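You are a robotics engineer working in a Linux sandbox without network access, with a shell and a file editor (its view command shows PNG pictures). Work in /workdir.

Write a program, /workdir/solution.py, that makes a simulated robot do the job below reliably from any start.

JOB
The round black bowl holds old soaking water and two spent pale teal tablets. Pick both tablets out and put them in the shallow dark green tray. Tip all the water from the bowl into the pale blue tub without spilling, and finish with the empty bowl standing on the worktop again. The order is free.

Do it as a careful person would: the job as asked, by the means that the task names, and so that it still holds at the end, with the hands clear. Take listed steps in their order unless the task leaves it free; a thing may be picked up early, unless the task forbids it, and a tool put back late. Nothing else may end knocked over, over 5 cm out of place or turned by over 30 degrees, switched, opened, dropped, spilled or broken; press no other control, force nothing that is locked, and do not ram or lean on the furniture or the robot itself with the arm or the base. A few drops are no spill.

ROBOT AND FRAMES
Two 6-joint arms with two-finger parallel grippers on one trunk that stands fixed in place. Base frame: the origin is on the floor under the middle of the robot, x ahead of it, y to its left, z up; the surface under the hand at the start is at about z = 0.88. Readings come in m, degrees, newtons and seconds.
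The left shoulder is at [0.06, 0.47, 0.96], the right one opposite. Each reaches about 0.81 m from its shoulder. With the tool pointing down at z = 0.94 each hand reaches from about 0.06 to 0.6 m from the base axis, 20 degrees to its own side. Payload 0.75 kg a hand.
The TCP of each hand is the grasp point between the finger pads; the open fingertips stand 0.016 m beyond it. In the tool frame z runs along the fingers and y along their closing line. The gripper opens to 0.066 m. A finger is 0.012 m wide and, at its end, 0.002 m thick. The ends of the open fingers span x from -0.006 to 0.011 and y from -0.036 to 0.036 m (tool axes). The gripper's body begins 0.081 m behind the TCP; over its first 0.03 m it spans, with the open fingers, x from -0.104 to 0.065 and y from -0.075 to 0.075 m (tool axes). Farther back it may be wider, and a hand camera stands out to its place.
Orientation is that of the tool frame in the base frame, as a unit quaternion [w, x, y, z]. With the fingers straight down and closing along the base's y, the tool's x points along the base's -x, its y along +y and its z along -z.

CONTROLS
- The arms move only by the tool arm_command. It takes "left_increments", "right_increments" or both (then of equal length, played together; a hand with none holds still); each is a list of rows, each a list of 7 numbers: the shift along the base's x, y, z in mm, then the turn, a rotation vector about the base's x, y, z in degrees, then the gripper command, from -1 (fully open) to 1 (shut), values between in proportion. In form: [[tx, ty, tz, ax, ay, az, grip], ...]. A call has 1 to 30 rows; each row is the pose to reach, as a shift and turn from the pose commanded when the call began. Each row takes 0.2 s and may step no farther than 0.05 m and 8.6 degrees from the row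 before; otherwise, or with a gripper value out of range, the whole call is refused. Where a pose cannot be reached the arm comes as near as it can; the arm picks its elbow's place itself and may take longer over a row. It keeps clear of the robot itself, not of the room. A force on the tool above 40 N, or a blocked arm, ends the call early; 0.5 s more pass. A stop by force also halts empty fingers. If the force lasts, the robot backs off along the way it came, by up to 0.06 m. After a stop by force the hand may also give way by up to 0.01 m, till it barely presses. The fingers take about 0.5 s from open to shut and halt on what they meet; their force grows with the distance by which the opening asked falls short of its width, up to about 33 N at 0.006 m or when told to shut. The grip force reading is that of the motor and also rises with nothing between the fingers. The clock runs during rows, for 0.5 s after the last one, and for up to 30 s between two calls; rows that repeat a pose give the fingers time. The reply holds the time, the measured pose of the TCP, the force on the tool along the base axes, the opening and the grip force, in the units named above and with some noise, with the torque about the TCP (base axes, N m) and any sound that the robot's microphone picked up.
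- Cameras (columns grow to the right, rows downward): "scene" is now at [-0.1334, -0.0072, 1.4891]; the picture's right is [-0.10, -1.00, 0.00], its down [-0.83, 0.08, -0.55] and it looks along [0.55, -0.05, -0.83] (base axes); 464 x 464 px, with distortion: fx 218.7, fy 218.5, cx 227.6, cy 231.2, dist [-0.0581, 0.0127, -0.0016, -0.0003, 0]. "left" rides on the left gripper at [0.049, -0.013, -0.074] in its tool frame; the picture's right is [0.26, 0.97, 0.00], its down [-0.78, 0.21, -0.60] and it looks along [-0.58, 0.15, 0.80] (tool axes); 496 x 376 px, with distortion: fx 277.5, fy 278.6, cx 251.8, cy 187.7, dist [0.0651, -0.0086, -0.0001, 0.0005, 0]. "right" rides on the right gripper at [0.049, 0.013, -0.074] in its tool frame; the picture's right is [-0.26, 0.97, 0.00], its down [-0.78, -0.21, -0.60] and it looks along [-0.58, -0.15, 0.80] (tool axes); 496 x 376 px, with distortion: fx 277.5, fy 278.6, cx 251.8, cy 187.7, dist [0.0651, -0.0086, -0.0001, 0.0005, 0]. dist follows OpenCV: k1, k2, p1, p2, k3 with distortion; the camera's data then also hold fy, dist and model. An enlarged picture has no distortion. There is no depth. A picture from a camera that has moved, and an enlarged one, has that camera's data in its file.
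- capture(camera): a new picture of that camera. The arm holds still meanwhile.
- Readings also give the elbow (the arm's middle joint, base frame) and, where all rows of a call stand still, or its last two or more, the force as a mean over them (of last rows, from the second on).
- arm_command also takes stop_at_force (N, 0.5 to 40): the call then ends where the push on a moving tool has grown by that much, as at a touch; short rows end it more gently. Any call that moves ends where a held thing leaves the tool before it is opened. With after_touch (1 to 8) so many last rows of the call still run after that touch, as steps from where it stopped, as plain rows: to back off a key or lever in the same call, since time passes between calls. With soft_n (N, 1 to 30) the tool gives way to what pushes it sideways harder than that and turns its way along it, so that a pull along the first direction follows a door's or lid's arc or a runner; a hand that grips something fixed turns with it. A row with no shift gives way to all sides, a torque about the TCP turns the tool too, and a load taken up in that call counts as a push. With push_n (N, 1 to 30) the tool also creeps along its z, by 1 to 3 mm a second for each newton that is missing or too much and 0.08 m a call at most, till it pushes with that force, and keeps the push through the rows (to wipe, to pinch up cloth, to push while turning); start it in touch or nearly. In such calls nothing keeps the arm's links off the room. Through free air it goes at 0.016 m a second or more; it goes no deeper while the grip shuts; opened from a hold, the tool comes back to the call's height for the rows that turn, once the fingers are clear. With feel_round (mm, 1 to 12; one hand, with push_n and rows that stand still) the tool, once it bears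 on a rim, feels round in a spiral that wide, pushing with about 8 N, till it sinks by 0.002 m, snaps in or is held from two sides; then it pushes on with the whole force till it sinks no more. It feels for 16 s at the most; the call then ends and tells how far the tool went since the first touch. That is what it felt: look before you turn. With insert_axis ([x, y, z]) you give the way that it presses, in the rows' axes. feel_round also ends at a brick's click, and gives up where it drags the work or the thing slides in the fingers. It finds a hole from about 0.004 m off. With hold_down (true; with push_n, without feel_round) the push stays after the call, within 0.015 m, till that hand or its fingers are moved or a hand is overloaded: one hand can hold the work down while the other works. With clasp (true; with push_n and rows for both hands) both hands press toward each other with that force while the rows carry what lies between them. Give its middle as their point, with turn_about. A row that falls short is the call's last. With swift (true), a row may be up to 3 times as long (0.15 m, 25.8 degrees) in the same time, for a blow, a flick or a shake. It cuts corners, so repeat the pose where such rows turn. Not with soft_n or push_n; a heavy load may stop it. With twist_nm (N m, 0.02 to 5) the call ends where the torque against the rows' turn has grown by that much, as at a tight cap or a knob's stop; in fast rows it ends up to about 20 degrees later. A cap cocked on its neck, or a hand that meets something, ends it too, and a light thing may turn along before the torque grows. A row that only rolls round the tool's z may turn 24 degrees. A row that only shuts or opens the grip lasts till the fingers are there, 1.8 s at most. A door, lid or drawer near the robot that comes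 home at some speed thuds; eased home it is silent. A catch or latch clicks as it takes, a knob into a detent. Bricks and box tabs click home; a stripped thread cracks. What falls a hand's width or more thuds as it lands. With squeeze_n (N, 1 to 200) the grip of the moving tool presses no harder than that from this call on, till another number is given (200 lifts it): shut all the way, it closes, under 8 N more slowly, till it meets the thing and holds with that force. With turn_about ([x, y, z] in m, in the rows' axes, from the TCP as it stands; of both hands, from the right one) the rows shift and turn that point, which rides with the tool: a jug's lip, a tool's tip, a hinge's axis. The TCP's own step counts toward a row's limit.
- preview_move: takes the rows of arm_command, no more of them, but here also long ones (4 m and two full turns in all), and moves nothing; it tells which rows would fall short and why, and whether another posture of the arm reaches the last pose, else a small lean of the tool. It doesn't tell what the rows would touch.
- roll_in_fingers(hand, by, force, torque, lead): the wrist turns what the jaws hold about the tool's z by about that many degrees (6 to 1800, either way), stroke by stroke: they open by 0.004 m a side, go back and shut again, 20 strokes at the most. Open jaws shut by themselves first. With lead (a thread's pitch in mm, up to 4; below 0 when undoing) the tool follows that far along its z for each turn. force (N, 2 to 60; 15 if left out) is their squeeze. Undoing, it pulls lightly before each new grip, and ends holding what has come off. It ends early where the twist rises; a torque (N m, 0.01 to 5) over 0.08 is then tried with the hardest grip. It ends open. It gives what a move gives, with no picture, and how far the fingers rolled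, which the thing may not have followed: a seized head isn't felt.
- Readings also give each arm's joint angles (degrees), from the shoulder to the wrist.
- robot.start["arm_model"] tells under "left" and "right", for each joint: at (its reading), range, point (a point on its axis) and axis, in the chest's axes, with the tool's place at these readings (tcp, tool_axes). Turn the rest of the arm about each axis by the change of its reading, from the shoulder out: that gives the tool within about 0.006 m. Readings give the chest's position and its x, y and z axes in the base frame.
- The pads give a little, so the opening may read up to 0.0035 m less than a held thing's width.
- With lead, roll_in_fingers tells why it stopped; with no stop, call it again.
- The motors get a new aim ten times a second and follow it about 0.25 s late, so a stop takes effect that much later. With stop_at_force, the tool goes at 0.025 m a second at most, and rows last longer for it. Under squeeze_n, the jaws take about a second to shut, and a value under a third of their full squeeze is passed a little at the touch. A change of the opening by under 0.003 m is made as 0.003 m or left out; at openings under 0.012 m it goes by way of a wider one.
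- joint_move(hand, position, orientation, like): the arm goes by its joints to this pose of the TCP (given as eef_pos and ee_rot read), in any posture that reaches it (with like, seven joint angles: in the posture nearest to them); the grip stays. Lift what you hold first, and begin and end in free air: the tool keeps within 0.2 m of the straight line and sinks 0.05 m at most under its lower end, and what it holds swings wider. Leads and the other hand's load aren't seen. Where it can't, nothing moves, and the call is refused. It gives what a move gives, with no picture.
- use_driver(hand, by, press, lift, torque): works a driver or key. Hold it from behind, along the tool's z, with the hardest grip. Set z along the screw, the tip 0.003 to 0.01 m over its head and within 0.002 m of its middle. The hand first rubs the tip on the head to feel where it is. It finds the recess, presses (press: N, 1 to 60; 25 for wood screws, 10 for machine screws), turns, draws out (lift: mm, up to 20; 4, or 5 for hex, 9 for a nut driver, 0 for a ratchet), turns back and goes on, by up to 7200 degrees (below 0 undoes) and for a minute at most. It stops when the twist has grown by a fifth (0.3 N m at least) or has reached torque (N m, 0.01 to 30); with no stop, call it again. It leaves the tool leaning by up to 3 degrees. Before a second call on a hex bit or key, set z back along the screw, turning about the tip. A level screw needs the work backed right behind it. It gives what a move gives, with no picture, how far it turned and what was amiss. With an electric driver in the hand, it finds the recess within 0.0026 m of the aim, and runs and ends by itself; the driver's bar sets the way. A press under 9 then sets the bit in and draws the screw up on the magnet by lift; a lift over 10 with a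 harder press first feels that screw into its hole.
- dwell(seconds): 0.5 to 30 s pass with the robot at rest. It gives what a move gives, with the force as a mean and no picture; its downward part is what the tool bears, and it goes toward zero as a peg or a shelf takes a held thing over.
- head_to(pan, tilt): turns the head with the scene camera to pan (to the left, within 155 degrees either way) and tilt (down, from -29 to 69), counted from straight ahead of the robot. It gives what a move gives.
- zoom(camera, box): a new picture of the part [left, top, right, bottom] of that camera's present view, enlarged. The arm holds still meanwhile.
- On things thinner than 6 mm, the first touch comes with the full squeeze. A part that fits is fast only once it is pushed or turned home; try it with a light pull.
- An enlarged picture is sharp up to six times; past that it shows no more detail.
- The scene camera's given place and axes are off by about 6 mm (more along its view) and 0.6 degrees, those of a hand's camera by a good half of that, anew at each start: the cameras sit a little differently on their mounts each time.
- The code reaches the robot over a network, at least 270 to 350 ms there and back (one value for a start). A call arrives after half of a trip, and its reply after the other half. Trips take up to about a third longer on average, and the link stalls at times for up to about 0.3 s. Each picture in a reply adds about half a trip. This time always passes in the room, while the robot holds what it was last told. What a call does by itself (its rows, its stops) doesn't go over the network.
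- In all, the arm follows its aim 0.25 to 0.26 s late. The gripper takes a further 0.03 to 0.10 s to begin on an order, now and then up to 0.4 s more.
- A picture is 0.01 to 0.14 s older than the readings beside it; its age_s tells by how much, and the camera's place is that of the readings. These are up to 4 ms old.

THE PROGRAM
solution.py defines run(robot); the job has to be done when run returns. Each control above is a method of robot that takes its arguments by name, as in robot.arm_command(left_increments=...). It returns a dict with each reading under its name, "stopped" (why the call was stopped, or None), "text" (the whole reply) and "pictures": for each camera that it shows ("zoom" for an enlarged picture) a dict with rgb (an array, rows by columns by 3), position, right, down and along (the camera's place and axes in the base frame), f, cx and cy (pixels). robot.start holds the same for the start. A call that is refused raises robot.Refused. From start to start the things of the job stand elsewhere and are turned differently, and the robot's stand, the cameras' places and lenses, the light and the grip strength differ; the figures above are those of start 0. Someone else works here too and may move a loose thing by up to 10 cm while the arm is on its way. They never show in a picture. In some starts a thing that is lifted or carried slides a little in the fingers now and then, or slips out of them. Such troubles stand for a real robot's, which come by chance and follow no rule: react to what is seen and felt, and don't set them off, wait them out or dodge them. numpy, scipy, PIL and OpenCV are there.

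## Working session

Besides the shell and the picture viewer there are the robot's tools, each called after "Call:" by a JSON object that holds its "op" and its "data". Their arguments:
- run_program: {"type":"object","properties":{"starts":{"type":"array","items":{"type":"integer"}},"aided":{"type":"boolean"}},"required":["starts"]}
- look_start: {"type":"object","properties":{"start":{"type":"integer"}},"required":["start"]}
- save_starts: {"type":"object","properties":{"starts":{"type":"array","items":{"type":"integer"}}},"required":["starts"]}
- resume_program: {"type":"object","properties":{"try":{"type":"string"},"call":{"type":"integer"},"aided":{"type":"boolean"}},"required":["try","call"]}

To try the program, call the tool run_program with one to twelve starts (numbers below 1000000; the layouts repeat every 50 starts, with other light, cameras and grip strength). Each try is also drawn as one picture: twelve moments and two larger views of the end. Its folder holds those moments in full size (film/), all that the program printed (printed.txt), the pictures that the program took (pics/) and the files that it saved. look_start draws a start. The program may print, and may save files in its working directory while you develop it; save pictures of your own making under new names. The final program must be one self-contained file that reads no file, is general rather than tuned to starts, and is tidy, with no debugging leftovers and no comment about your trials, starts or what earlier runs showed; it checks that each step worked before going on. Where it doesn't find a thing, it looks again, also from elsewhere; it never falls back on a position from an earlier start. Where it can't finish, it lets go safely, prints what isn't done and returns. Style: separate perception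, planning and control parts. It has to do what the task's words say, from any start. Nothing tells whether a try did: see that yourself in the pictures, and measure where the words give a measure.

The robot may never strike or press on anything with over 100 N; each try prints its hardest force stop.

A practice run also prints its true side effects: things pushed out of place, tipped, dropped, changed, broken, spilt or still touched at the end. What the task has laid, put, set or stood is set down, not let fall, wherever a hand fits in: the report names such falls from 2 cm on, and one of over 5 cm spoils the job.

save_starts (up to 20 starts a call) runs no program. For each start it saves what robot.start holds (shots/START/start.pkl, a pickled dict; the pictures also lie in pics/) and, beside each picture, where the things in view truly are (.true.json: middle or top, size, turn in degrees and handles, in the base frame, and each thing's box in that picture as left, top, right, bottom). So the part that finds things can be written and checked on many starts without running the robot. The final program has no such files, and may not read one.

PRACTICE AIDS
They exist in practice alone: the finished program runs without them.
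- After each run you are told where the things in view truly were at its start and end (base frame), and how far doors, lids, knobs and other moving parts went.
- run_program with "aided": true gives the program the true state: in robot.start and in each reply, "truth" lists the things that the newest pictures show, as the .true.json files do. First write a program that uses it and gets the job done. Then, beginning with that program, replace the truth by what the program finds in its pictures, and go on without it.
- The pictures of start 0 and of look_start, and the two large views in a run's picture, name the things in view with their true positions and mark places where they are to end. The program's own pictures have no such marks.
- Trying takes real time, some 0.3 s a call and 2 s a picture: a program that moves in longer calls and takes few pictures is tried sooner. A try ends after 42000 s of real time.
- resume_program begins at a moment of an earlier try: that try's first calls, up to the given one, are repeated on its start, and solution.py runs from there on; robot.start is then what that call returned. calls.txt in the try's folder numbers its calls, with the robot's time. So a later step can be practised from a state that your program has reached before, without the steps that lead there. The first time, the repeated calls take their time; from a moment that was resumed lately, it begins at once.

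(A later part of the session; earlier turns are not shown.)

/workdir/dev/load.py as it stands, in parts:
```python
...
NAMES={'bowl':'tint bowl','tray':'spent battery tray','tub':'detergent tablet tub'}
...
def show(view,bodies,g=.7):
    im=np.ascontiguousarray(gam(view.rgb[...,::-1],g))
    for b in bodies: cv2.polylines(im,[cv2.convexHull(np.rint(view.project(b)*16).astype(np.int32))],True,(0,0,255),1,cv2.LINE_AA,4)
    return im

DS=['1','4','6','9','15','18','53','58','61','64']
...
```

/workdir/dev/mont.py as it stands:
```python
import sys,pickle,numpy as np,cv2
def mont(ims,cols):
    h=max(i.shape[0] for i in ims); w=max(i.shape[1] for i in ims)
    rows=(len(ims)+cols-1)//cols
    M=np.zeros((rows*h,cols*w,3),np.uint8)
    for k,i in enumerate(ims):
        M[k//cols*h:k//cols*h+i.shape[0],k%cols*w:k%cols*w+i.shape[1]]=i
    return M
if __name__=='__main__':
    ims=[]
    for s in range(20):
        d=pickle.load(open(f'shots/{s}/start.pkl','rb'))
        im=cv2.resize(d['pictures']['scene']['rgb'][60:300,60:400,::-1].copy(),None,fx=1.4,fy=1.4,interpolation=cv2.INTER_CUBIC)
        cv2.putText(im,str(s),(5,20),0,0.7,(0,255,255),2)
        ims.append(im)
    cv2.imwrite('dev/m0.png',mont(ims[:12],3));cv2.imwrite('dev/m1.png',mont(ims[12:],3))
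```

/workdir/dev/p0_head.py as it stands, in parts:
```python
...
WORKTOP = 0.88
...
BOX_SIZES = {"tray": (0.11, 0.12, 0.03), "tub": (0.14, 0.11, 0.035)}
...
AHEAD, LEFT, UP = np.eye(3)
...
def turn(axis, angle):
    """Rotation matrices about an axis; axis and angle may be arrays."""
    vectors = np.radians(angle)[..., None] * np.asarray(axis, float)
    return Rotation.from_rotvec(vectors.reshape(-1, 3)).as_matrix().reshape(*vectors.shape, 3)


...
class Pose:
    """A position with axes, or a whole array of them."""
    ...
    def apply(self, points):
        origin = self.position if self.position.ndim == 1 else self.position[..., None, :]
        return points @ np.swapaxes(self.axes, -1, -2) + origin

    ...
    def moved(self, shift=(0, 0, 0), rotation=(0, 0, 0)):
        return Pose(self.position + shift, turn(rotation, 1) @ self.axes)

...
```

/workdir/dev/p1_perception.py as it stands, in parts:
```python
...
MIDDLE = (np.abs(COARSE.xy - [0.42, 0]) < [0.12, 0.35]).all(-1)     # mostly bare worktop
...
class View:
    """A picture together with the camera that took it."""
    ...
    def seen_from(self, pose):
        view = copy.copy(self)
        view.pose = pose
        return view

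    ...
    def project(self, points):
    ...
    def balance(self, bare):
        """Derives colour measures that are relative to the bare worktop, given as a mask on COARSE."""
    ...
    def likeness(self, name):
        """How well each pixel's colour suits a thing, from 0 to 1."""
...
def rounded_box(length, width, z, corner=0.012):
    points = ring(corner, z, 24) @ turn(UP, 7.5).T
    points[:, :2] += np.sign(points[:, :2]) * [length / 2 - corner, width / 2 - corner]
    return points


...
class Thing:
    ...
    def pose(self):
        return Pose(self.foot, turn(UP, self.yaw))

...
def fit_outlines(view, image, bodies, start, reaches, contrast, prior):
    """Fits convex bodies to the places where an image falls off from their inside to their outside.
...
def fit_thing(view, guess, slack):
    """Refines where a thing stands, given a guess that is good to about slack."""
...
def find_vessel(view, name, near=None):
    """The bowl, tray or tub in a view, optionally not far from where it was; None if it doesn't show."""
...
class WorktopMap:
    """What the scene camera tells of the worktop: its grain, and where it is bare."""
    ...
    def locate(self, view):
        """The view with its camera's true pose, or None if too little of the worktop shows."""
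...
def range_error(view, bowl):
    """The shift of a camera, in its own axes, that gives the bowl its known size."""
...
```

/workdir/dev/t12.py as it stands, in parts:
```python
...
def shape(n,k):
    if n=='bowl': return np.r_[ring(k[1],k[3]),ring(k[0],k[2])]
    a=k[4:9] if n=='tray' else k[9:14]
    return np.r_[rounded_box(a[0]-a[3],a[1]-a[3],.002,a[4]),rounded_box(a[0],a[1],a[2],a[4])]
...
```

```bash
cd /workdir/dev; cat p3_control.py
```

```text
# ------------------------------------------------------------------------------------- control

HEAD_POSES = ((0, 47), (12, 42), (-12, 52))
PINCHES = [(side, lean) for side in (1, -1) for lean in (-20, -10, 0, 10, 20, 30)]
TABLET_SQUEEZE, FULL_SQUEEZE = 12, 200
MOST_SETBACKS = 10


class Arm:
    """One arm, driven in true poses: the error of its readings is known from its camera's last look."""

    def __init__(self, robot, hand):
        self.robot, self.hand, self.reach = robot, hand, Reach(hand)
        self.take(robot.start)
        self.grip, self.parked = -1.0, False
        self.nominal = self.reading.inverse() @ View(robot.start["pictures"][hand]).pose
        self.mount, self.mount_support = self.nominal, 0.0

    def take(self, reply):
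        self.reading, self.gap = read_pose(reply, self.hand), reply[self.hand + "_finger_gap"]
        self.upward_force = reply[self.hand + "_force"][2]

    @property
    def pose(self):
        return Pose(self.reading.position + self.reach.shift, self.reach.twist @ self.reading.axes)

    @property
    def tip(self):
        return self.pose.apply(TIP)

    @property
    def parts(self):
        return [self.pose.apply(part) for part in (HAND_BODY, both_fingers(self.gap, 0.07))]

    def send(self, poses, **options):
        """Plays one row for each pose, counted from where the hand is."""
        here = self.pose
        rows = [[*(pose.position - here.position) * 1000, *turn_between(here.axes, pose.axes) @ self.reach.twist,
                 self.grip] for pose in poses]
        reply = self.robot.arm_command(**{self.hand + "_increments": rows}, **options)
        self.take(reply)
        self.parked = False
        if reply["stopped"]:
            raise Trouble(f"the {self.hand} arm was stopped: {reply['stopped']}")

    def follow(self, waypoints, step=0.025, step_angle=5.0):
        """Moves through waypoints in rows of at most step and step_angle."""
        pending = [pose for start, end in zip([self.pose, *waypoints], waypoints)
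                   for pose in self.reach.pulled_in(self.reach.glide(start, end, step, step_angle))]
        while pending:
            pending[:1] = self.reach.glide(self.pose, pending[0], 1.3 * step, 1.3 * step_angle)
            self.send(pending[:29] + pending[:29][-1:])
            del pending[:29]

    def go(self, goal, tolerance=0.006, **pace):
        """Moves to a goal, and corrects for the give of the joints."""
        goal = self.reach.pulled_in(goal)
        for _ in range(4):
            self.follow([goal], **pace)
            if np.linalg.norm(goal.position - self.pose.position) < tolerance:
                break

    def rise(self, level, way=UP):
        """Draws back along a way until the fingertips are at a level."""
        if self.tip[2] < level - 0.006:
            self.go(self.pose.moved(way / way[2] * (level - self.tip[2])), step=0.012)

    def travel(self, goal, **pace):
        """Goes to a goal with the fingertips above all vessels."""
        level = RIM_LEVEL + 0.035
        self.rise(level)
        self.follow([goal.moved(max(level - goal.apply(TIP)[2], 0) * UP)], **pace)

    def lower(self, goal, way=UP, beyond=0.0):
        """Steps down the line through a goal till it is beyond it or bears on something; tells the height left."""
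        friction = None
        height = self.pose.position[2] - goal.position[2]
        for _ in range(int(height / 0.005) + 14):
            if height < 0.001 - beyond:
                break
            step = float(np.clip(0.4 * height, 0.003, 0.008))
            self.follow([goal.moved(way / way[2] * (height - step))])
            before, height = height, self.pose.position[2] - goal.position[2]
            if before - height > 0.35 * step:
                friction = max(friction or 5.0, self.upward_force)
            elif self.upward_force > (friction + 2.5 if friction else 15.0):
                break
        return height

    def set_gap(self, gap, **options):
        self.grip = 1 - 2 * gap / FULL_GAP
        self.send([self.pose] * 4, **options)

    def look(self, worktop):
        """A view from the hand camera, and whether it told the hand's true pose."""
        view = View(self.robot.capture(camera=self.hand)["pictures"][self.hand])
        self.reading = view.pose @ self.nominal.inverse()
        view = view.seen_from(self.pose @ self.mount)
        located = worktop.locate(view)
        if located is not None:
            view = located
            if self.gap > FULL_GAP - 0.001:
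                mount, support = calibrate_mount(view, self.nominal, self.gap)
                if support > max(self.mount_support + 0.02, 0.4):
                    self.mount, self.mount_support = mount, support
            pose = view.pose @ self.mount.inverse()
            self.reach.shift, self.reach.twist = pose.position - self.reading.position, pose.axes @ self.reading.axes.T
        fingers = [self.pose.apply(finger_points(self.gap, side, (0, 0.06))) for side in (-1, 1)]
        return view.balance(worktop.bare).blinded(fingers), located is not None

    def park(self):
        if not self.parked:
            self.rise(RIM_LEVEL + 0.035)
            self.grip = -1.0
            self.follow([Pose(np.array([0.3, self.reach.shoulder[1], 1.16]), DOWN)], 0.035, 6.0)
            self.parked = True


class Head:
    """The scene camera."""

    def __init__(self, robot):
        self.robot, self.offset, self.bare, self.wide = robot, np.zeros(3), MIDDLE, None

    def corrected(self, picture):
        view = View(picture)
        return view.seen_from(view.pose.moved(view.pose.axes @ self.offset)).balance(self.bare)

    def overview(self, pan, tilt):
        self.robot.head_to(pan=pan, tilt=tilt)
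        self.wide = self.corrected(self.robot.capture(camera="scene")["pictures"]["scene"])
        return self.wide

    def close_up(self, point, spread):
        """An enlarged picture around a point; spread is half its width over its distance."""
        half = spread * self.wide.lens[0, 0]
        middle = np.clip(self.wide.project(point), half, np.array(self.wide.rgb.shape[1::-1]) - half)
        box = [int(value) for value in (*middle - half, *middle + half)]
        return self.corrected(self.robot.zoom(camera="scene", box=box)["pictures"]["zoom"])


class Job:
    """The steps of the job. After a setback it puts down what it holds, looks afresh and goes on."""

    def __init__(self, robot):
        self.robot, self.head = robot, Head(robot)
        self.arms = [Arm(robot, hand) for hand in HANDS]
        self.worktop = self.scene = None
        self.tiles = []
        self.carrier = self.hold = None     # the arm that carries something; its pose on the bowl if it is that
        self.poured = False
        self.setbacks = 0
        self.left_to_do = ["putting both tablets in the tray", "emptying the bowl into the tub and standing it back"]

    def do(self):
        while self.left_to_do and self.setbacks < MOST_SETBACKS:
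            try:
                self.let_go()
                self.survey()
                self.move_tablets()
                self.empty_bowl()
                self.check_result()
            except (Trouble, self.robot.Refused) as trouble:
                print("Setback:", trouble)
                self.setbacks += 1
        try:
            self.let_go()
        except (Trouble, self.robot.Refused) as trouble:
            print("Could not clear the hands:", trouble)
        print("Not done: " + "; ".join(self.left_to_do) if self.left_to_do else "Done.")

    # Looking

    def survey(self):
        """Finds the vessels and maps the worktop, with the hands parked."""
        vessels = {}
        for pan, tilt in np.roll(HEAD_POSES, -(self.setbacks // 3), 0).tolist():
            wide = self.head.overview(pan, tilt)
            for name in VESSELS:
                vessels[name] = (vessels.get(name) or find_vessel(wide, name)
                                 or find_vessel(self.head.close_up(np.array([0.45, 0, WORKTOP]), 0.45), name))
            if all(vessels.values()):
                break
        else:
            raise Trouble("could not find the " + " or the ".join(name for name in VESSELS if not vessels[name]))
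        bowl = vessels["bowl"]
        self.head.offset = self.head.offset + range_error(self.head.close_up(bowl.foot + 0.03 * UP, 0.15), bowl)
        self.tiles = [self.head.close_up(np.array([0.45, y, WORKTOP]), 0.27) for y in (0, 0.3, -0.3)]
        self.worktop = WorktopMap(self.tiles)
        self.head.bare = self.worktop.bare
        self.scene = Scene(vessels, self.worktop)

    def use(self, arm):
        """Readies an arm: the other one is parked, and its camera has seen its fingers over bare worktop."""
        for other in self.arms:
            if other is not arm:
                other.park()
        if not arm.mount_support:
            spots = self.scene.free_spots(0.06)
            spot = min(spots, key=lambda spot: np.linalg.norm(spot - [0.38, 0.55 * arm.reach.shoulder[1], WORKTOP]))
            view = plan_look(arm.reach, arm.mount, spot, 0.24).pose
            if view is not None:
                arm.travel(view)
                arm.look(self.worktop)
        return arm

    def observe(self, arm, name, must_locate=True):
        """Looks with a hand at a vessel and the tablets in it; tells how far the vessel has moved."""
        view, located = arm.look(self.worktop)
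        if must_locate and not located:
            raise Trouble(f"the {arm.hand} camera did not see enough of the worktop")
        vessel = find_vessel(view, name, self.scene.vessels[name])
        if vessel is None:
            raise Trouble(f"the {name} is not where it was")
        moved = self.scene.update(vessel)
        self.note_tablets(view, name)
        return moved

    def note_tablets(self, view, name):
        """Takes over the tablets that a view shows in a vessel or, with no name, on the bare worktop."""
        if name is None:
            found = find_tablets(view, ndimage.binary_fill_holes(self.scene.free), WORKTOP)
        else:
            found = find_tablets(view, self.scene.vessels[name].outside_by(COARSE.xy) < -0.01, WORKTOP + FLOOR)
        found = [tablet for tablet in found if self.scene.holder(tablet) == name]
        if len(found) >= len(self.scene.tablets_in(name)):
            self.scene.tablets = [tablet for tablet in self.scene.tablets if self.scene.holder(tablet) != name] + found

    def inspect(self, name):
        """Looks into a vessel from above, with the hand that can do so best."""
        vessel = self.scene.vessels[name]
        target = vessel.foot + 0.5 * vessel.height * UP
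        arm, look = max(((arm, plan_look(arm.reach, arm.mount, target, self.distance)) for arm in self.arms),
                        key=lambda option: option[1].score - 20 * vessel.distance(option[0].reach.shoulder))
        if look.pose is None:
            raise Trouble(f"no hand can look into the {name}")
        self.use(arm).travel(look.pose)
        if self.observe(arm, name) > 0.03:
            arm.travel(look.pose.moved(self.scene.vessels[name].foot - vessel.foot))
            self.observe(arm, name)

    @property
    def distance(self):
        """From how far a hand camera looks; it varies after setbacks."""
        return (0.2, 0.24, 0.18)[self.setbacks % 3]

    def relocate(self, name, arm):
        """Finds a vessel with the scene camera, past a hand and its load; tells how far it has moved."""
        parts = arm.parts + ([] if self.hold is None else [(arm.pose @ self.hold.inverse()).apply(SHAPES["bowl"])])
        known = self.scene.vessels[name]
        vessel = find_vessel(self.head.close_up(known.foot, 0.27).blinded(parts), name, known)
        return None if vessel is None else self.scene.update(vessel)

    def keep_track(self, name, arm):
        """As relocate, but moves the hand out of the way if it has to."""
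        moved = self.relocate(name, arm)
        if moved is None:
            arm.go(arm.pose.moved(0.16 * unit((arm.reach.shoulder - arm.pose.position) * [0.3, 1, 0]) + 0.02 * UP))
            moved = self.relocate(name, arm)
            if moved is None:
                raise Trouble(f"the {name} is not where it was")
            return np.inf
        return moved

    # The tablets

    def find_all_tablets(self):
        searches = [lambda: self.note_tablets(self.head.close_up(self.scene.vessels["tray"].foot, 0.15), "tray"),
                    lambda: self.inspect("bowl"),
                    *[lambda tile=tile: self.note_tablets(tile, None) for tile in self.tiles],
                    lambda: self.inspect("tray"), lambda: self.inspect("tub")]
        for search in searches:
            if len(self.scene.tablets) < 2:
                search()
        if len(self.scene.tablets) < 2:
            print("Only", len(self.scene.tablets), "of the two tablets can be seen.")

    def move_tablets(self):
        self.find_all_tablets()
        for _ in range(6):
            waiting = [tablet for tablet in self.scene.tablets if self.scene.holder(tablet) != "tray"]
            if not waiting:
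                return
            options = [(arm, tablet, plan_pick(self.scene, arm.reach, tablet)) for arm in self.arms for tablet in waiting]
            options = [(arm, tablet, pick) for arm, tablet, pick in options if pick.pose is not None
                       and plan_place(self.scene, arm.reach, tray_spots(self.scene), pick.pose).pose is not None]
            if options:
                arm, tablet, pick = max(options, key=lambda option: option[2].score + 0.002 * (not option[0].parked))
                if self.pick_tablet(self.use(arm), tablet, pick.pose):
                    self.place_tablet(arm)
            elif self.scene.tablets_in("bowl"):
                self.bring_bowl_nearer("tray")
                self.inspect("bowl")
            else:
                raise Trouble("a tablet lies out of reach")
        raise Trouble("the tablets did not get into the tray")

    def sight_tablet(self, arm, tablet, must_locate):
        """The tablet as a hand sees it now, or None if it is no longer near its place."""
        view, located = arm.look(self.worktop)
        holder, place = self.scene.holder(tablet), tablet.foot.copy()
        if must_locate and not located:
            raise Trouble(f"the {arm.hand} camera did not see enough of the worktop")
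        found = find_tablets(view, tablet.distance(COARSE.xy) < 0.012, tablet.foot[2])
        if holder and (must_locate or not found):
            vessel = find_vessel(view, holder, self.scene.vessels[holder])
            if vessel is None:
                raise Trouble(f"the {holder} is not where it was")
            self.scene.update(vessel)
            self.note_tablets(view, holder)
        elif not found:
            raise Trouble("a tablet is not where it was")
        else:
            tablet.foot = found[0].foot
        tablet = min(self.scene.tablets, key=lambda other: other.distance(place))
        return tablet if found and tablet.distance(place) < 0.012 else None

    def pick_tablet(self, arm, tablet, grasp):
        """Takes a tablet; False if it has moved so far that the grasp must be planned again."""
        arm.grip = -1.0
        arm.travel(look_pose(arm.mount, grasp.axes, tablet.foot + 0.025 * UP, self.distance))
        tablet = self.sight_tablet(arm, tablet, True)
        grasp = tablet and plan_pick(self.scene, arm.reach, tablet, grasp.axes).pose
        if grasp is None:
            return False
        arm.set_gap(TABLET_GAP)
        arm.follow([tips_at(grasp, RIM_LEVEL + 0.015)], step=0.012)
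        aimed = tablet.foot.copy()
        tablet = self.sight_tablet(arm, tablet, False)
        if tablet is None or tablet.distance(aimed) > 0.005:
            return False
        grasp, way = grasp.moved(tablet.foot - aimed), -grasp.axes[:, 2]
        if arm.lower(grasp, way, beyond=0.002) > 0.004:
            arm.rise(RIM_LEVEL + 0.02, way)
            raise Trouble("the fingers did not get down to the tablet")
        arm.set_gap(0.0, squeeze_n=TABLET_SQUEEZE)
        if not 0.004 < arm.gap < 0.028:
            arm.set_gap(TABLET_GAP)
            arm.rise(RIM_LEVEL + 0.02, way)
            raise Trouble("the fingers missed the tablet")
        self.carrier = arm
        self.scene.tablets.remove(tablet)
        arm.rise(RIM_LEVEL + 0.01, way)
        return True

    def place_tablet(self, arm):
        grasp = arm.pose
        for _ in range(4):
            place = plan_place(self.scene, arm.reach, tray_spots(self.scene), grasp).pose
            if place is None:
                raise Trouble("the tray is out of reach")
            arm.travel(place, step=0.02)
            try:
                moved = self.observe(arm, "tray")
            except Trouble:
                moved = self.keep_track("tray", arm)
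            if moved < 0.02:
                break
        else:
            raise Trouble("the tray does not stay in one place")
        place = plan_place(self.scene, arm.reach, tray_spots(self.scene), grasp, place).pose or place
        before = len(self.scene.tablets_in("tray"))
        self.set_tablet_down(arm, place)
        arm.grip = -1.0
        arm.travel(look_pose(arm.mount, place.axes, self.scene.vessels["tray"].foot, self.distance))
        self.observe(arm, "tray", must_locate=False)
        if len(self.scene.tablets_in("tray")) <= before:
            raise Trouble("the tablet does not show in the tray")

    def set_tablet_down(self, arm, place):
        arm.follow([place.moved(0.05 * UP)], step=0.012)
        if arm.gap < 0.004:
            raise Trouble("the tablet has left the fingers")
        if arm.lower(place, beyond=0.006) > 0.015:
            raise Trouble("something is in the way of the tablet")
        arm.set_gap(TABLET_GAP + 0.003)
        self.carrier = None
        arm.rise(RIM_LEVEL + 0.02)

    # The bowl

    def plan_hold(self, arms, purpose):
        """The arm, hold and bowl pose that suit taking the bowl and then a purpose, which gives a Choice."""
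        spot, options = self.scene.vessels["bowl"].foot[None], []
        for arm, (side, lean) in itertools.product(arms, PINCHES):
            hold = pinch(side, lean)
            taking = plan_standing(self.scene, arm.reach, hold, spot, np.zeros(1))
            if taking.pose is not None:
                options.append((taking.score + purpose(arm.reach, hold).score - 0.0003 * abs(lean), arm, hold, taking.pose))
        score, *plan = max(options, key=lambda option: option[0], default=[-np.inf])
        return plan if np.isfinite(score) else None

    def take_bowl(self, purpose):
        """Pinches the bowl's rim and lifts it; gives its pose before that, or None if no hold suits the purpose."""
        plan = self.plan_hold(self.arms, purpose)
        for _ in range(4):
            if plan is None:
                return None
            arm, hold, bowl = plan
            self.use(arm).grip = -1.0
            arm.travel(look_pose(arm.mount, (bowl @ hold).axes, bowl.position + 0.03 * UP, self.distance))
            moved = self.observe(arm, "bowl")
            again = plan_standing(self.scene, arm.reach, hold, self.scene.vessels["bowl"].foot[None], np.zeros(1),
                                  bearing(bowl.axes[:, 0]) + np.arange(-20, 21, 5))
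            if moved < 0.03 and again.pose is not None:
                break
            plan = self.plan_hold(self.arms, purpose)
        else:
            raise Trouble("the bowl does not stay in one place")
        bowl, grasp = again.pose, again.pose @ hold
        arm.set_gap(RIM_GAP)
        arm.follow([grasp.moved((PINCH_DEPTH + 0.02) * UP)], step=0.012)
        if (self.relocate("bowl", arm) or 0.0) > 0.012:
            raise Trouble("the bowl is not where it was")
        if arm.lower(grasp) > 0.006:
            raise Trouble("the fingers did not get over the bowl's rim")
        arm.set_gap(0.0, squeeze_n=FULL_SQUEEZE)
        self.carrier, self.hold = arm, hold
        arm.rise(arm.tip[2] + CARRY_LEVEL - WORKTOP)
        self.check_hold()
        return bowl

    def check_hold(self):
        if self.carrier.gap < 0.0003:
            raise Trouble("the bowl is not in the fingers")

    def stand_bowl(self, bowl):
        """Rights the carried bowl and sets it down in a pose."""
        arm, hold = self.carrier, self.hold
        arm.follow(list(righting_poses(arm.pose @ hold.inverse()) @ hold), step=0.015)
        above = bowl.moved((CARRY_LEVEL - WORKTOP) * UP) @ hold
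        arm.rise(above.apply(TIP)[2])
        arm.follow([above], step=0.018, step_angle=4.0)
        if any(self.scene.vessels[name].outside_by(bowl.position) < BOWL_RADIUS + 0.004 for name in ("tray", "tub")):
            raise Trouble("the bowl's place is taken")
        arm.follow([(bowl @ hold).moved(0.03 * UP)], step=0.01)
        if arm.lower(bowl @ hold, beyond=0.012) > 0.022:
            raise Trouble("something is in the way of the bowl")
        arm.set_gap(RIM_GAP)
        self.carrier = self.hold = None
        self.scene.update(Thing("bowl", bowl.position))
        arm.rise(RIM_LEVEL + 0.035)

    def free_stand(self, reach, hold, wanted, slack=0.0):
        """A free place for the bowl within slack of a wanted point, or else as near to it as can be."""
        spots = self.scene.free_spots(BOWL_RADIUS + 0.014, ["bowl"])[::5]
        cost = (np.maximum(np.linalg.norm((spots - wanted)[:, :2], axis=1) - slack, 0)
                + 0.1 * self.scene.vessels["bowl"].distance(spots))
        nearest = np.argsort(cost)[:300]
        return plan_standing(self.scene, reach, hold, spots[nearest], cost[nearest], np.arange(0, 360, 30))

    def bring_bowl_nearer(self, name):
        """Moves the bowl well within reach of the arm that serves a vessel best."""
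        wanted = min(SHOULDERS.values(), key=self.scene.vessels[name].distance)
        slack = 0.45 if name == "tray" else 0.6
        if self.take_bowl(lambda reach, hold: self.free_stand(reach, hold, wanted, slack)) is None:
            raise Trouble("the bowl is out of reach")
        arm = self.carrier
        self.stand_bowl(self.free_stand(arm.reach, self.hold, wanted, slack).pose)
        arm.park()
        self.keep_track("bowl", arm)

    def empty_bowl(self):
        if self.poured:
            return
        for _ in range(3):
            stand = self.take_bowl(lambda reach, hold: plan_pour(self.scene, reach, hold))
            if stand is not None:
                break
            self.bring_bowl_nearer("tub")
        else:
            raise Trouble("no hand can take the bowl to the tub")
        self.pour(self.carrier)
        self.relocate("tray", self.carrier)
        self.stand_bowl(stand)

    def pour(self, arm):
        """Tips the bowl a little, checks the tub once more, and then tips it slowly past level."""
        early = np.searchsorted(TILTS, 30)
        self.keep_track("tub", arm)
        for _ in range(3):
            bowls = plan_pour(self.scene, arm.reach, self.hold).pose
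            if bowls is None:
                raise Trouble("the tub is out of reach")
            tools = bowls @ self.hold
            arm.follow([tools[0].moved((CARRY_LEVEL - bowls.position[0, 2]) * UP)], step=0.018, step_angle=4.0)
            arm.go(tools[0], step=0.01)
            planned = self.scene.vessels["tub"]
            if self.keep_track("tub", arm) < 0.01 and self.scene.vessels["tub"].distance(planned.foot) < 0.01:
                break
        else:
            raise Trouble("the tub does not stay in one place")
        self.check_hold()
        arm.follow(list(tools[:early + 1]), step=0.01, step_angle=2.5)
        arm.go(tools[early], step=0.01)
        self.relocate("tub", arm)
        for first in range(early + 1, len(TILTS), 2):
            arm.follow(list(tools[first:first + 2]), step=0.005, step_angle=0.8 if TILTS[first] < 90 else 2.0)
        self.robot.dwell(seconds=3)
        self.poured = True

    # The end

    def check_result(self):
        for arm in self.arms:
            arm.park()
        bowl = self.scene.vessels["bowl"]
        view = self.head.close_up(bowl.foot + 0.03 * UP, 0.15)
        if find_vessel(view, "bowl", bowl) is None:
            raise Trouble("the bowl does not stand where it was set down")
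        self.scene.tablets = []
        self.relocate("tray", self.arms[0])
        self.find_all_tablets()
        if len(self.scene.tablets_in("tray")) < 2:
            raise Trouble("the tray does not show both tablets")
        self.left_to_do = []

    def let_go(self):
        """Sets down whatever is carried, and parks both hands."""
        arm = self.carrier
        if arm and self.hold is not None and arm.gap >= 0.0003:
            stand = self.free_stand(arm.reach, self.hold, self.scene.vessels["bowl"].foot).pose
            if stand is None:
                raise Trouble("there is no free place for the bowl")
            self.stand_bowl(stand)
        elif arm and self.hold is None and arm.gap > 0.004:
            spots = self.scene.free_spots(0.05)[::20]
            spots = spots[np.argsort(np.linalg.norm(spots - arm.tip, axis=1))[:60]]
            place = plan_place(self.scene, arm.reach, spots, arm.pose).pose
            if place is None:
                raise Trouble("there is no free place for the tablet")
            arm.travel(place)
            self.set_tablet_down(arm, place)
        elif arm:
            arm.set_gap(RIM_GAP)
        self.carrier = self.hold = None
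        for arm in self.arms:
            arm.park()


def run(robot):
    Job(robot).do()
```

```bash
cd /workdir/dev; cat load.py notes.py pics.py t20.py t21.py; ls; ls ../runs | head -80
```

```text
import sys,time,pickle,glob,json,os
from mont import mont
for f in ['p0_head.py','p1_perception.py','p2_planning.py','p3_control.py']:
    if os.path.exists('/workdir/dev/'+f): exec(compile(open('/workdir/dev/'+f).read(),f,'exec'))
np.set_printoptions(suppress=True,linewidth=200,precision=4)
NAMES={'bowl':'tint bowl','tray':'spent battery tray','tub':'detergent tablet tub'}
def gam(i,g=0.7): return (255*(i/255.)**g).astype('uint8')
def show(view,bodies,g=.7):
    im=np.ascontiguousarray(gam(view.rgb[...,::-1],g))
    for b in bodies: cv2.polylines(im,[cv2.convexHull(np.rint(view.project(b)*16).astype(np.int32))],True,(0,0,255),1,cv2.LINE_AA,4)
    return im

DS=['1','4','6','9','15','18','53','58','61','64']
def run_log(tag): return pickle.load(open(sorted(glob.glob(f'/workdir/runs/*{tag}/log.pkl'))[-1],'rb'))
def pic(L,i): return list(L['log'][i-1][2]['pictures'].values())[0]
import pickle,sys,glob
L=pickle.load(open(glob.glob(f'/workdir/runs/*{sys.argv[1]}/log.pkl')[0],'rb'))
for n,t in L['notes']:
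    if len(sys.argv)<3 or any(w in t for w in sys.argv[2:]): print(n,t.replace('np.float64','').replace('array','').replace('  ',' '))
import pickle,sys,glob,cv2,numpy as np
from mont import mont
L=pickle.load(open(glob.glob(f'/workdir/runs/*{sys.argv[1]}/log.pkl')[0],'rb'))
lo,hi=int(sys.argv[2]),int(sys.argv[3]); cams=sys.argv[4].split(','); sc=float(sys.argv[5]) if len(sys.argv)>5 else .8
ims=[]
for i,(n,k,o) in enumerate(L['log']):
    for c,p in o['pictures'].items():
        if lo<=i+1<=hi and (c in cams or cams==['all']):
            im=cv2.resize((255*(p['rgb'][...,::-1]/255.)**.75).astype('uint8'),None,fx=sc,fy=sc,interpolation=cv2.INTER_AREA); cv2.putText(im,str(i+1),(4,18),0,.6,(0,255,255),2); ims.append(im)
cv2.imwrite('/workdir/dev/v.png',mont(ims,min(len(ims),int(1900/ims[0].shape[1]),int(np.ceil(len(ims)**.5*1.3)))))
from load import *
for f in DS:
    L=pickle.load(open(f'../runs/005_start{f}/log.pkl','rb')); T={t['name']:t for t in L['truth']}
    o=[]
    for key in ['all','wide']:
        v=View(L[key]).balance(MIDDLE); V={n:find_vessel(v,n) for n in VESSELS}
        o.append(' '.join('None' if t is None else '%2.0f/%3.0f/%.2f'%(1000*t.distance(np.array(T[NAMES[n]]['centre'])),(t.yaw-T[NAMES[n]]['yaw']+90)%180-90 if n!='bowl' else 0,t.support) for n,t in V.items()))
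    M=WorktopMap([View(p).balance(MIDDLE) for p in L['tiles']]); S=Scene(V,M); b=V['bowl']
    S.tablets=[Thing('tablet',b.foot+UP*FLOOR+k*.016*heading(T['tint bowl']['yaw'])) for k in (1,-1)]
    t0=time.time()
    for t in S.tablets:
        for h in HANDS:
            g=plan_pick(S,Reach(h),t)
            if g.pose is None: continue
            p=plan_place(S,Reach(h),tray_spots(S),g.pose)
            o.append('%s %.1f l%.0f pl %s'%(h[0],g.score*1000,lean_of(g.pose),'---' if p.pose is None else '%.1f l%.0f'%(p.score*1000,lean_of(p.pose))))
    t1=time.time(); S.tablets=[]
    class A: 
        def __init__(s,h): s.reach=Reach(h); s.hand=h
    J=Job.__new__(Job); J.scene=S; plan=J.plan_hold([A(h) for h in HANDS],lambda r,h:plan_pour(S,r,h))
    if plan:
        a,h,b=plan; P=plan_pour(S,a.reach,h).pose; lips=P.apply(ring(BOWL_RADIUS,BOWL_HEIGHT))[...,2].min(-1)
        o.append('%s lean %.0f to %.0f lip %s'%(a.hand,lean_of(h),bearing(P.axes[-1][:,2]),((lips[[0,5,8,9,10,11,12,14,16,18]]-.915)*1000).round().astype(int)))
    print(f,*o,'%.1f %.1f'%(t1-t0,time.time()-t1),sep=' | ')
from load import *
ims=[]
for f in ['53','58','6','9']:
    L=pickle.load(open(f'../runs/005_start{f}/log.pkl','rb')); T={t['name']:t for t in L['truth']}
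    v=View(L['tiles'][0]).balance(MIDDLE)
    V=[find_vessel(v,n) for n in ('bowl','tray')]; print(V)
    c=v.project(np.array(T[NAMES['tray']]['centre'])).astype(int); sl=np.s_[max(c[1]-90,0):c[1]+140,max(c[0]-115,0):c[0]+115]
    for im in (show(v,[t.points for t in V if t]),np.dstack([v.likeness('tray')*255]*3).astype('uint8'),np.dstack([np.clip(-v.light,0,1)*255]*3).astype('uint8'),np.dstack([np.clip((v.greenness-v.blueness)*4,0,1)*255]*3).astype('uint8')):
        ims.append(cv2.resize(im[sl],None,fx=1.4,fy=1.4))
cv2.imwrite('v.png',mont(ims,4))
dev_log.py
exp1.py
exp2.py
fd.pkl
kin.py
lib.py
load.py
m0.png
m1.png
mk.sh
mont.py
notes.py
p0_head.py
p1_perception.py
p2_planning.py
p3_control.py
pics.py
reg.py
regs003.pkl
t1.py
t10.py
t11.py
t12.py
t13.py
t14.py
t15.py
t16.py
t17.py
t18.py
t19.py
t2.py
t20.py
t21.py
t3.py
t4.py
t5.py
t6.py
t7.py
t8.py
t9.py
v.png
v2.png
002_start0
003_start0
004_start0
005_start1
005_start15
005_start18
005_start4
005_start53
005_start58
005_start6
005_start61
005_start64
005_start9
006_start0
007_start0
008_start0
009_start0
```

```bash
cd /workdir/dev; cat > t22.py <<'E'
from load import *
ims=[]
res={'tray':[],'tub':[]}
for f in DS:
    L=pickle.load(open(f'../runs/005_start{f}/log.pkl','rb')); T={t['name']:t for t in L['truth']}
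    wide=View(L['wide']).balance(MIDDLE); b=find_vessel(wide,'bowl')
    tiles=[View(p).balance(MIDDLE) for p in L['tiles']]
    off=np.zeros(3)
    for v in tiles:
        bb=find_vessel(v,'bowl')
        if bb is not None and bb.support>.7: off=range_error(v,bb); break
    tiles=[v.seen_from(v.pose.moved(v.pose.axes@off)).balance(MIDDLE) for v in tiles]
    M=WorktopMap(tiles)
    views=[('T',v) for v in tiles]
    for h,rep,p,tr in L['hand']:
        v=M.locate(View(p))
        if v is not None: views.append((h[0],v))
    for n in ('tray','tub'):
        t=T[NAMES[n]]
        for tag,v in views:
            g=Thing(n,np.array([*t['centre'][:2],WORKTOP]),t['yaw'])
            px=v.project(g.points)
            if px.min()<5 or (px>np.array(v.rgb.shape[1::-1])-5).any(): continue
            g=fit_thing(v,g,0.02)
            a,bw,h=BOX_SIZES[n]
            def body(x): return [Pose(np.array([x[0],x[1],WORKTOP]),turn(UP,x[2])).apply(np.r_[rounded_box(x[3]-x[6],x[4]-x[6],0.0,x[7]),rounded_box(x[3],x[4],x[5],x[7])])]
            x,s=fit_outlines(v,v.likeness(n),body,[*g.foot[:2],g.yaw,a,bw,h,.004,.012],(10,5,3),0.3,np.array([.02,.02,20,.02,.02,.001,.01,.01]))
            res[n].append([*x[3:]*1000,s,g.support])
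            print(f,n,tag,(x[3:]*1000).round(1),'yaw %.0f s %.2f (%.2f)'%(x[2]-t['yaw'],s,g.support))
            if n=='tray' and len(ims)<12 and tag!='T': ims.append(show(v,body(x)))
for n in res: print(n,np.median(res[n],0),np.std(res[n],0))
cv2.imwrite('v.png',mont(ims,4))
E
python t22.py | tail -70
```

```text
1 tray T [114.5 122.8  24.1   3.4  11.3] yaw 0 s 1.00 (0.92)
1 tray l [109.7 117.5  29.7   1.7   7.3] yaw 0 s 0.63 (0.62)
1 tub T [146.3 115.7  30.3   1.8  13.4] yaw 1 s 1.00 (0.50)
4 tray T [108.5 119.5  26.1   4.1  11.4] yaw -0 s 1.00 (0.76)
4 tray r [112.6 121.6  24.8   1.1  13. ] yaw 0 s 0.56 (0.54)
4 tub T [141.2 109.2  29.5   2.   11.9] yaw -0 s 1.00 (0.80)
4 tub r [126.7 109.2  57.5  39.8  13.9] yaw -1 s 0.46 (0.39)
6 tray T [110.3 120.   23.8   3.9  11.9] yaw 0 s 1.00 (0.71)
6 tray l [114.4 125.7  18.9   2.1  15.7] yaw 0 s 0.62 (0.54)
6 tray l [105.9 120.   29.8   5.1  10.5] yaw 0 s 0.62 (0.43)
6 tray r [112.2 120.1  23.2   3.6  12.7] yaw -0 s 0.99 (0.54)
6 tub T [143.4 111.   27.8   1.9  13.6] yaw 0 s 0.99 (0.98)
6 tub r [138.4 110.8  34.8   0.5  12.7] yaw -0 s 0.87 (0.86)
9 tray T [109.4 118.7  24.7   4.1  11.4] yaw -0 s 1.00 (0.57)
9 tray l [108.6 110.8  25.2   1.   11.5] yaw -0 s 0.71 (0.43)
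9 tub T [141.6 112.1  28.5   1.5  12.7] yaw 0 s 1.00 (1.00)
15 tray T [110.3 120.5  24.7   4.3  12.7] yaw 0 s 1.00 (0.73)
15 tray l [113.8 123.5  18.6   0.5  12.9] yaw 1 s 1.00 (0.86)
15 tray l [113.4 122.8  18.   -0.8  12.8] yaw 1 s 0.76 (0.54)
15 tray r [126.1 120.6  29.7   6.8   0. ] yaw 0 s 0.34 (0.29)
15 tub T [142.8 111.9  28.3   1.2  13.3] yaw 0 s 1.00 (0.98)
18 tray T [109.2 118.4  25.4   2.8  12.8] yaw -1 s 1.00 (0.73)
18 tub T [131.9 104.4  33.6  -3.2  10.2] yaw -0 s 0.98 (0.69)
53 tray T [109.5 118.   25.3   4.3  12.7] yaw -0 s 1.00 (0.72)
53 tray l [111.1 120.6  23.9   3.5  11.5] yaw 0 s 0.78 (0.50)
53 tub T [142.1 111.8  28.8   2.7  12.6] yaw 0 s 1.00 (1.00)
58 tray T [108.5 118.6  24.5   3.    9.9] yaw 0 s 1.00 (0.55)
58 tray l [110.4 120.2  26.1   4.2  11. ] yaw -1 s 0.48 (0.47)
58 tray l [112.4 123.   20.    1.   12.9] yaw -0 s 0.53 (0.45)
58 tray r [109.1 120.9  24.7   2.4   9.9] yaw -0 s 0.78 (0.54)
58 tub T [141.5 110.8  29.5   1.1  12.8] yaw 1 s 1.00 (0.99)
61 tray T [110.2 122.8  22.7   5.1  12.9] yaw -0 s 1.00 (0.74)
61 tray l [112.3 125.   30.   19.1  17.6] yaw -3 s 0.35 (0.28)
61 tub T [141.  111.4  28.5   3.8  10.7] yaw 0 s 0.90 (0.72)
64 tray T [110.6 119.4  24.8   4.6  12.1] yaw 0 s 1.00 (0.71)
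64 tub T [147.3 107.7  20.9   2.3   9.8] yaw -1 s 0.98 (0.53)
tray [110.3624 120.3887  24.6777   3.5466  11.9824   0.8847   0.5479] [3.7016 2.9048 3.2528 3.61   3.074  0.2263 0.1607]
tub [141.5689 110.909   29.1382   1.8421  12.7169   0.9934   0.8293] [ 5.546   2.6297  8.483  10.734   1.2989  0.1481  0.2102]
```

```bash
cd /workdir/dev; python -c "
from load import *
L=pickle.load(open('../runs/005_start1/log.pkl','rb'))
for t in L['truth']: print(t)
"
```

```text
{'name': 'cleaning tablet', 'centre': [0.337, 0.067, 0.888], 'size': [0.024, 0.024, 0.007], 'yaw': -14.0, 'tilt': 0, 'foot_top_z': [0.885, 0.892]}
{'name': 'spent battery tray', 'centre': [0.482, 0.038, 0.895], 'size': [0.11, 0.12, 0.03], 'yaw': 150.0, 'tilt': 0, 'foot_top_z': [0.88, 0.91]}
{'name': 'cleaning tablet', 'centre': [0.305, 0.075, 0.888], 'size': [0.024, 0.024, 0.007], 'yaw': -14.0, 'tilt': 0, 'foot_top_z': [0.885, 0.892]}
{'name': 'tint bowl', 'centre': [0.321, 0.071, 0.91], 'size': [0.104, 0.099, 0.06], 'yaw': -14.0, 'tilt': 0, 'foot_top_z': [0.88, 0.94]}
{'name': 'detergent tablet tub', 'centre': [0.338, -0.185, 0.897], 'size': [0.14, 0.11, 0.035], 'yaw': -133.0, 'tilt': 0, 'foot_top_z': [0.88, 0.915]}
{'name': 'brush cup', 'centre': [0.398, -0.58, 0.928], 'size': [0.072, 0.068, 0.095], 'yaw': 0.0, 'tilt': 0, 'foot_top_z': [0.88, 0.975]}
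{'name': 'nail lamp start button', 'centre': [0.543, 0.365, 0.968], 'handles': [[0.543, 0.365, 0.971]], 'moves': 'slides', 'axis': [0.0, 0.0, -1.0], 'now': -0.0, 'shut_open': [0.0, 0.003]}
{'name': 'nail polish cap', 'centre': [0.546, 0.565, 0.936], 'size': [0.018, 0.018, 0.036], 'yaw': -63.0, 'tilt': 0, 'foot_top_z': [0.918, 0.954]}
{'name': 'powder brush', 'centre': [0.37, -0.7, 0.888], 'size': [0.022, 0.022, 0.158], 'yaw': 0.0, 'tilt': 87, 'foot_top_z': [0.872, 0.903]}
{'name': 'comb', 'centre': [0.533, -0.5, 0.883], 'size': [0.17, 0.036, 0.006], 'yaw': -90.0, 'tilt': 2, 'foot_top_z': [0.879, 0.886]}
{'name': 'nail polish cap', 'centre': [0.558, 0.61, 0.936], 'size': [0.018, 0.018, 0.036], 'yaw': -72.0, 'tilt': 0, 'foot_top_z': [0.918, 0.954]}
{'name': 'nail polish bottle', 'centre': [0.546, 0.565, 0.905], 'size': [0.028, 0.022, 0.05], 'yaw': -63.0, 'tilt': 0, 'foot_top_z': [0.88, 0.93]}
{'name': 'nail lamp', 'centre': [0.573, 0.41, 0.922], 'size': [0.17, 0.12, 0.085], 'yaw': -90.0, 'tilt': 0, 'foot_top_z': [0.88, 0.965]}
{'name': 'nail polish cap', 'centre': [0.546, 0.655, 0.936], 'size': [0.018, 0.018, 0.036], 'yaw': -81.0, 'tilt': 0, 'foot_top_z': [0.918, 0.954]}
{'name': 'powder brush', 'centre': [0.37, -0.735, 0.888], 'size': [0.022, 0.022, 0.158], 'yaw': 0.0, 'tilt': 87, 'foot_top_z': [0.872, 0.903]}
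{'name': 'nail polish bottle', 'centre': [0.558, 0.61, 0.905], 'size': [0.028, 0.022, 0.05], 'yaw': -72.0, 'tilt': 0, 'foot_top_z': [0.88, 0.93]}
```

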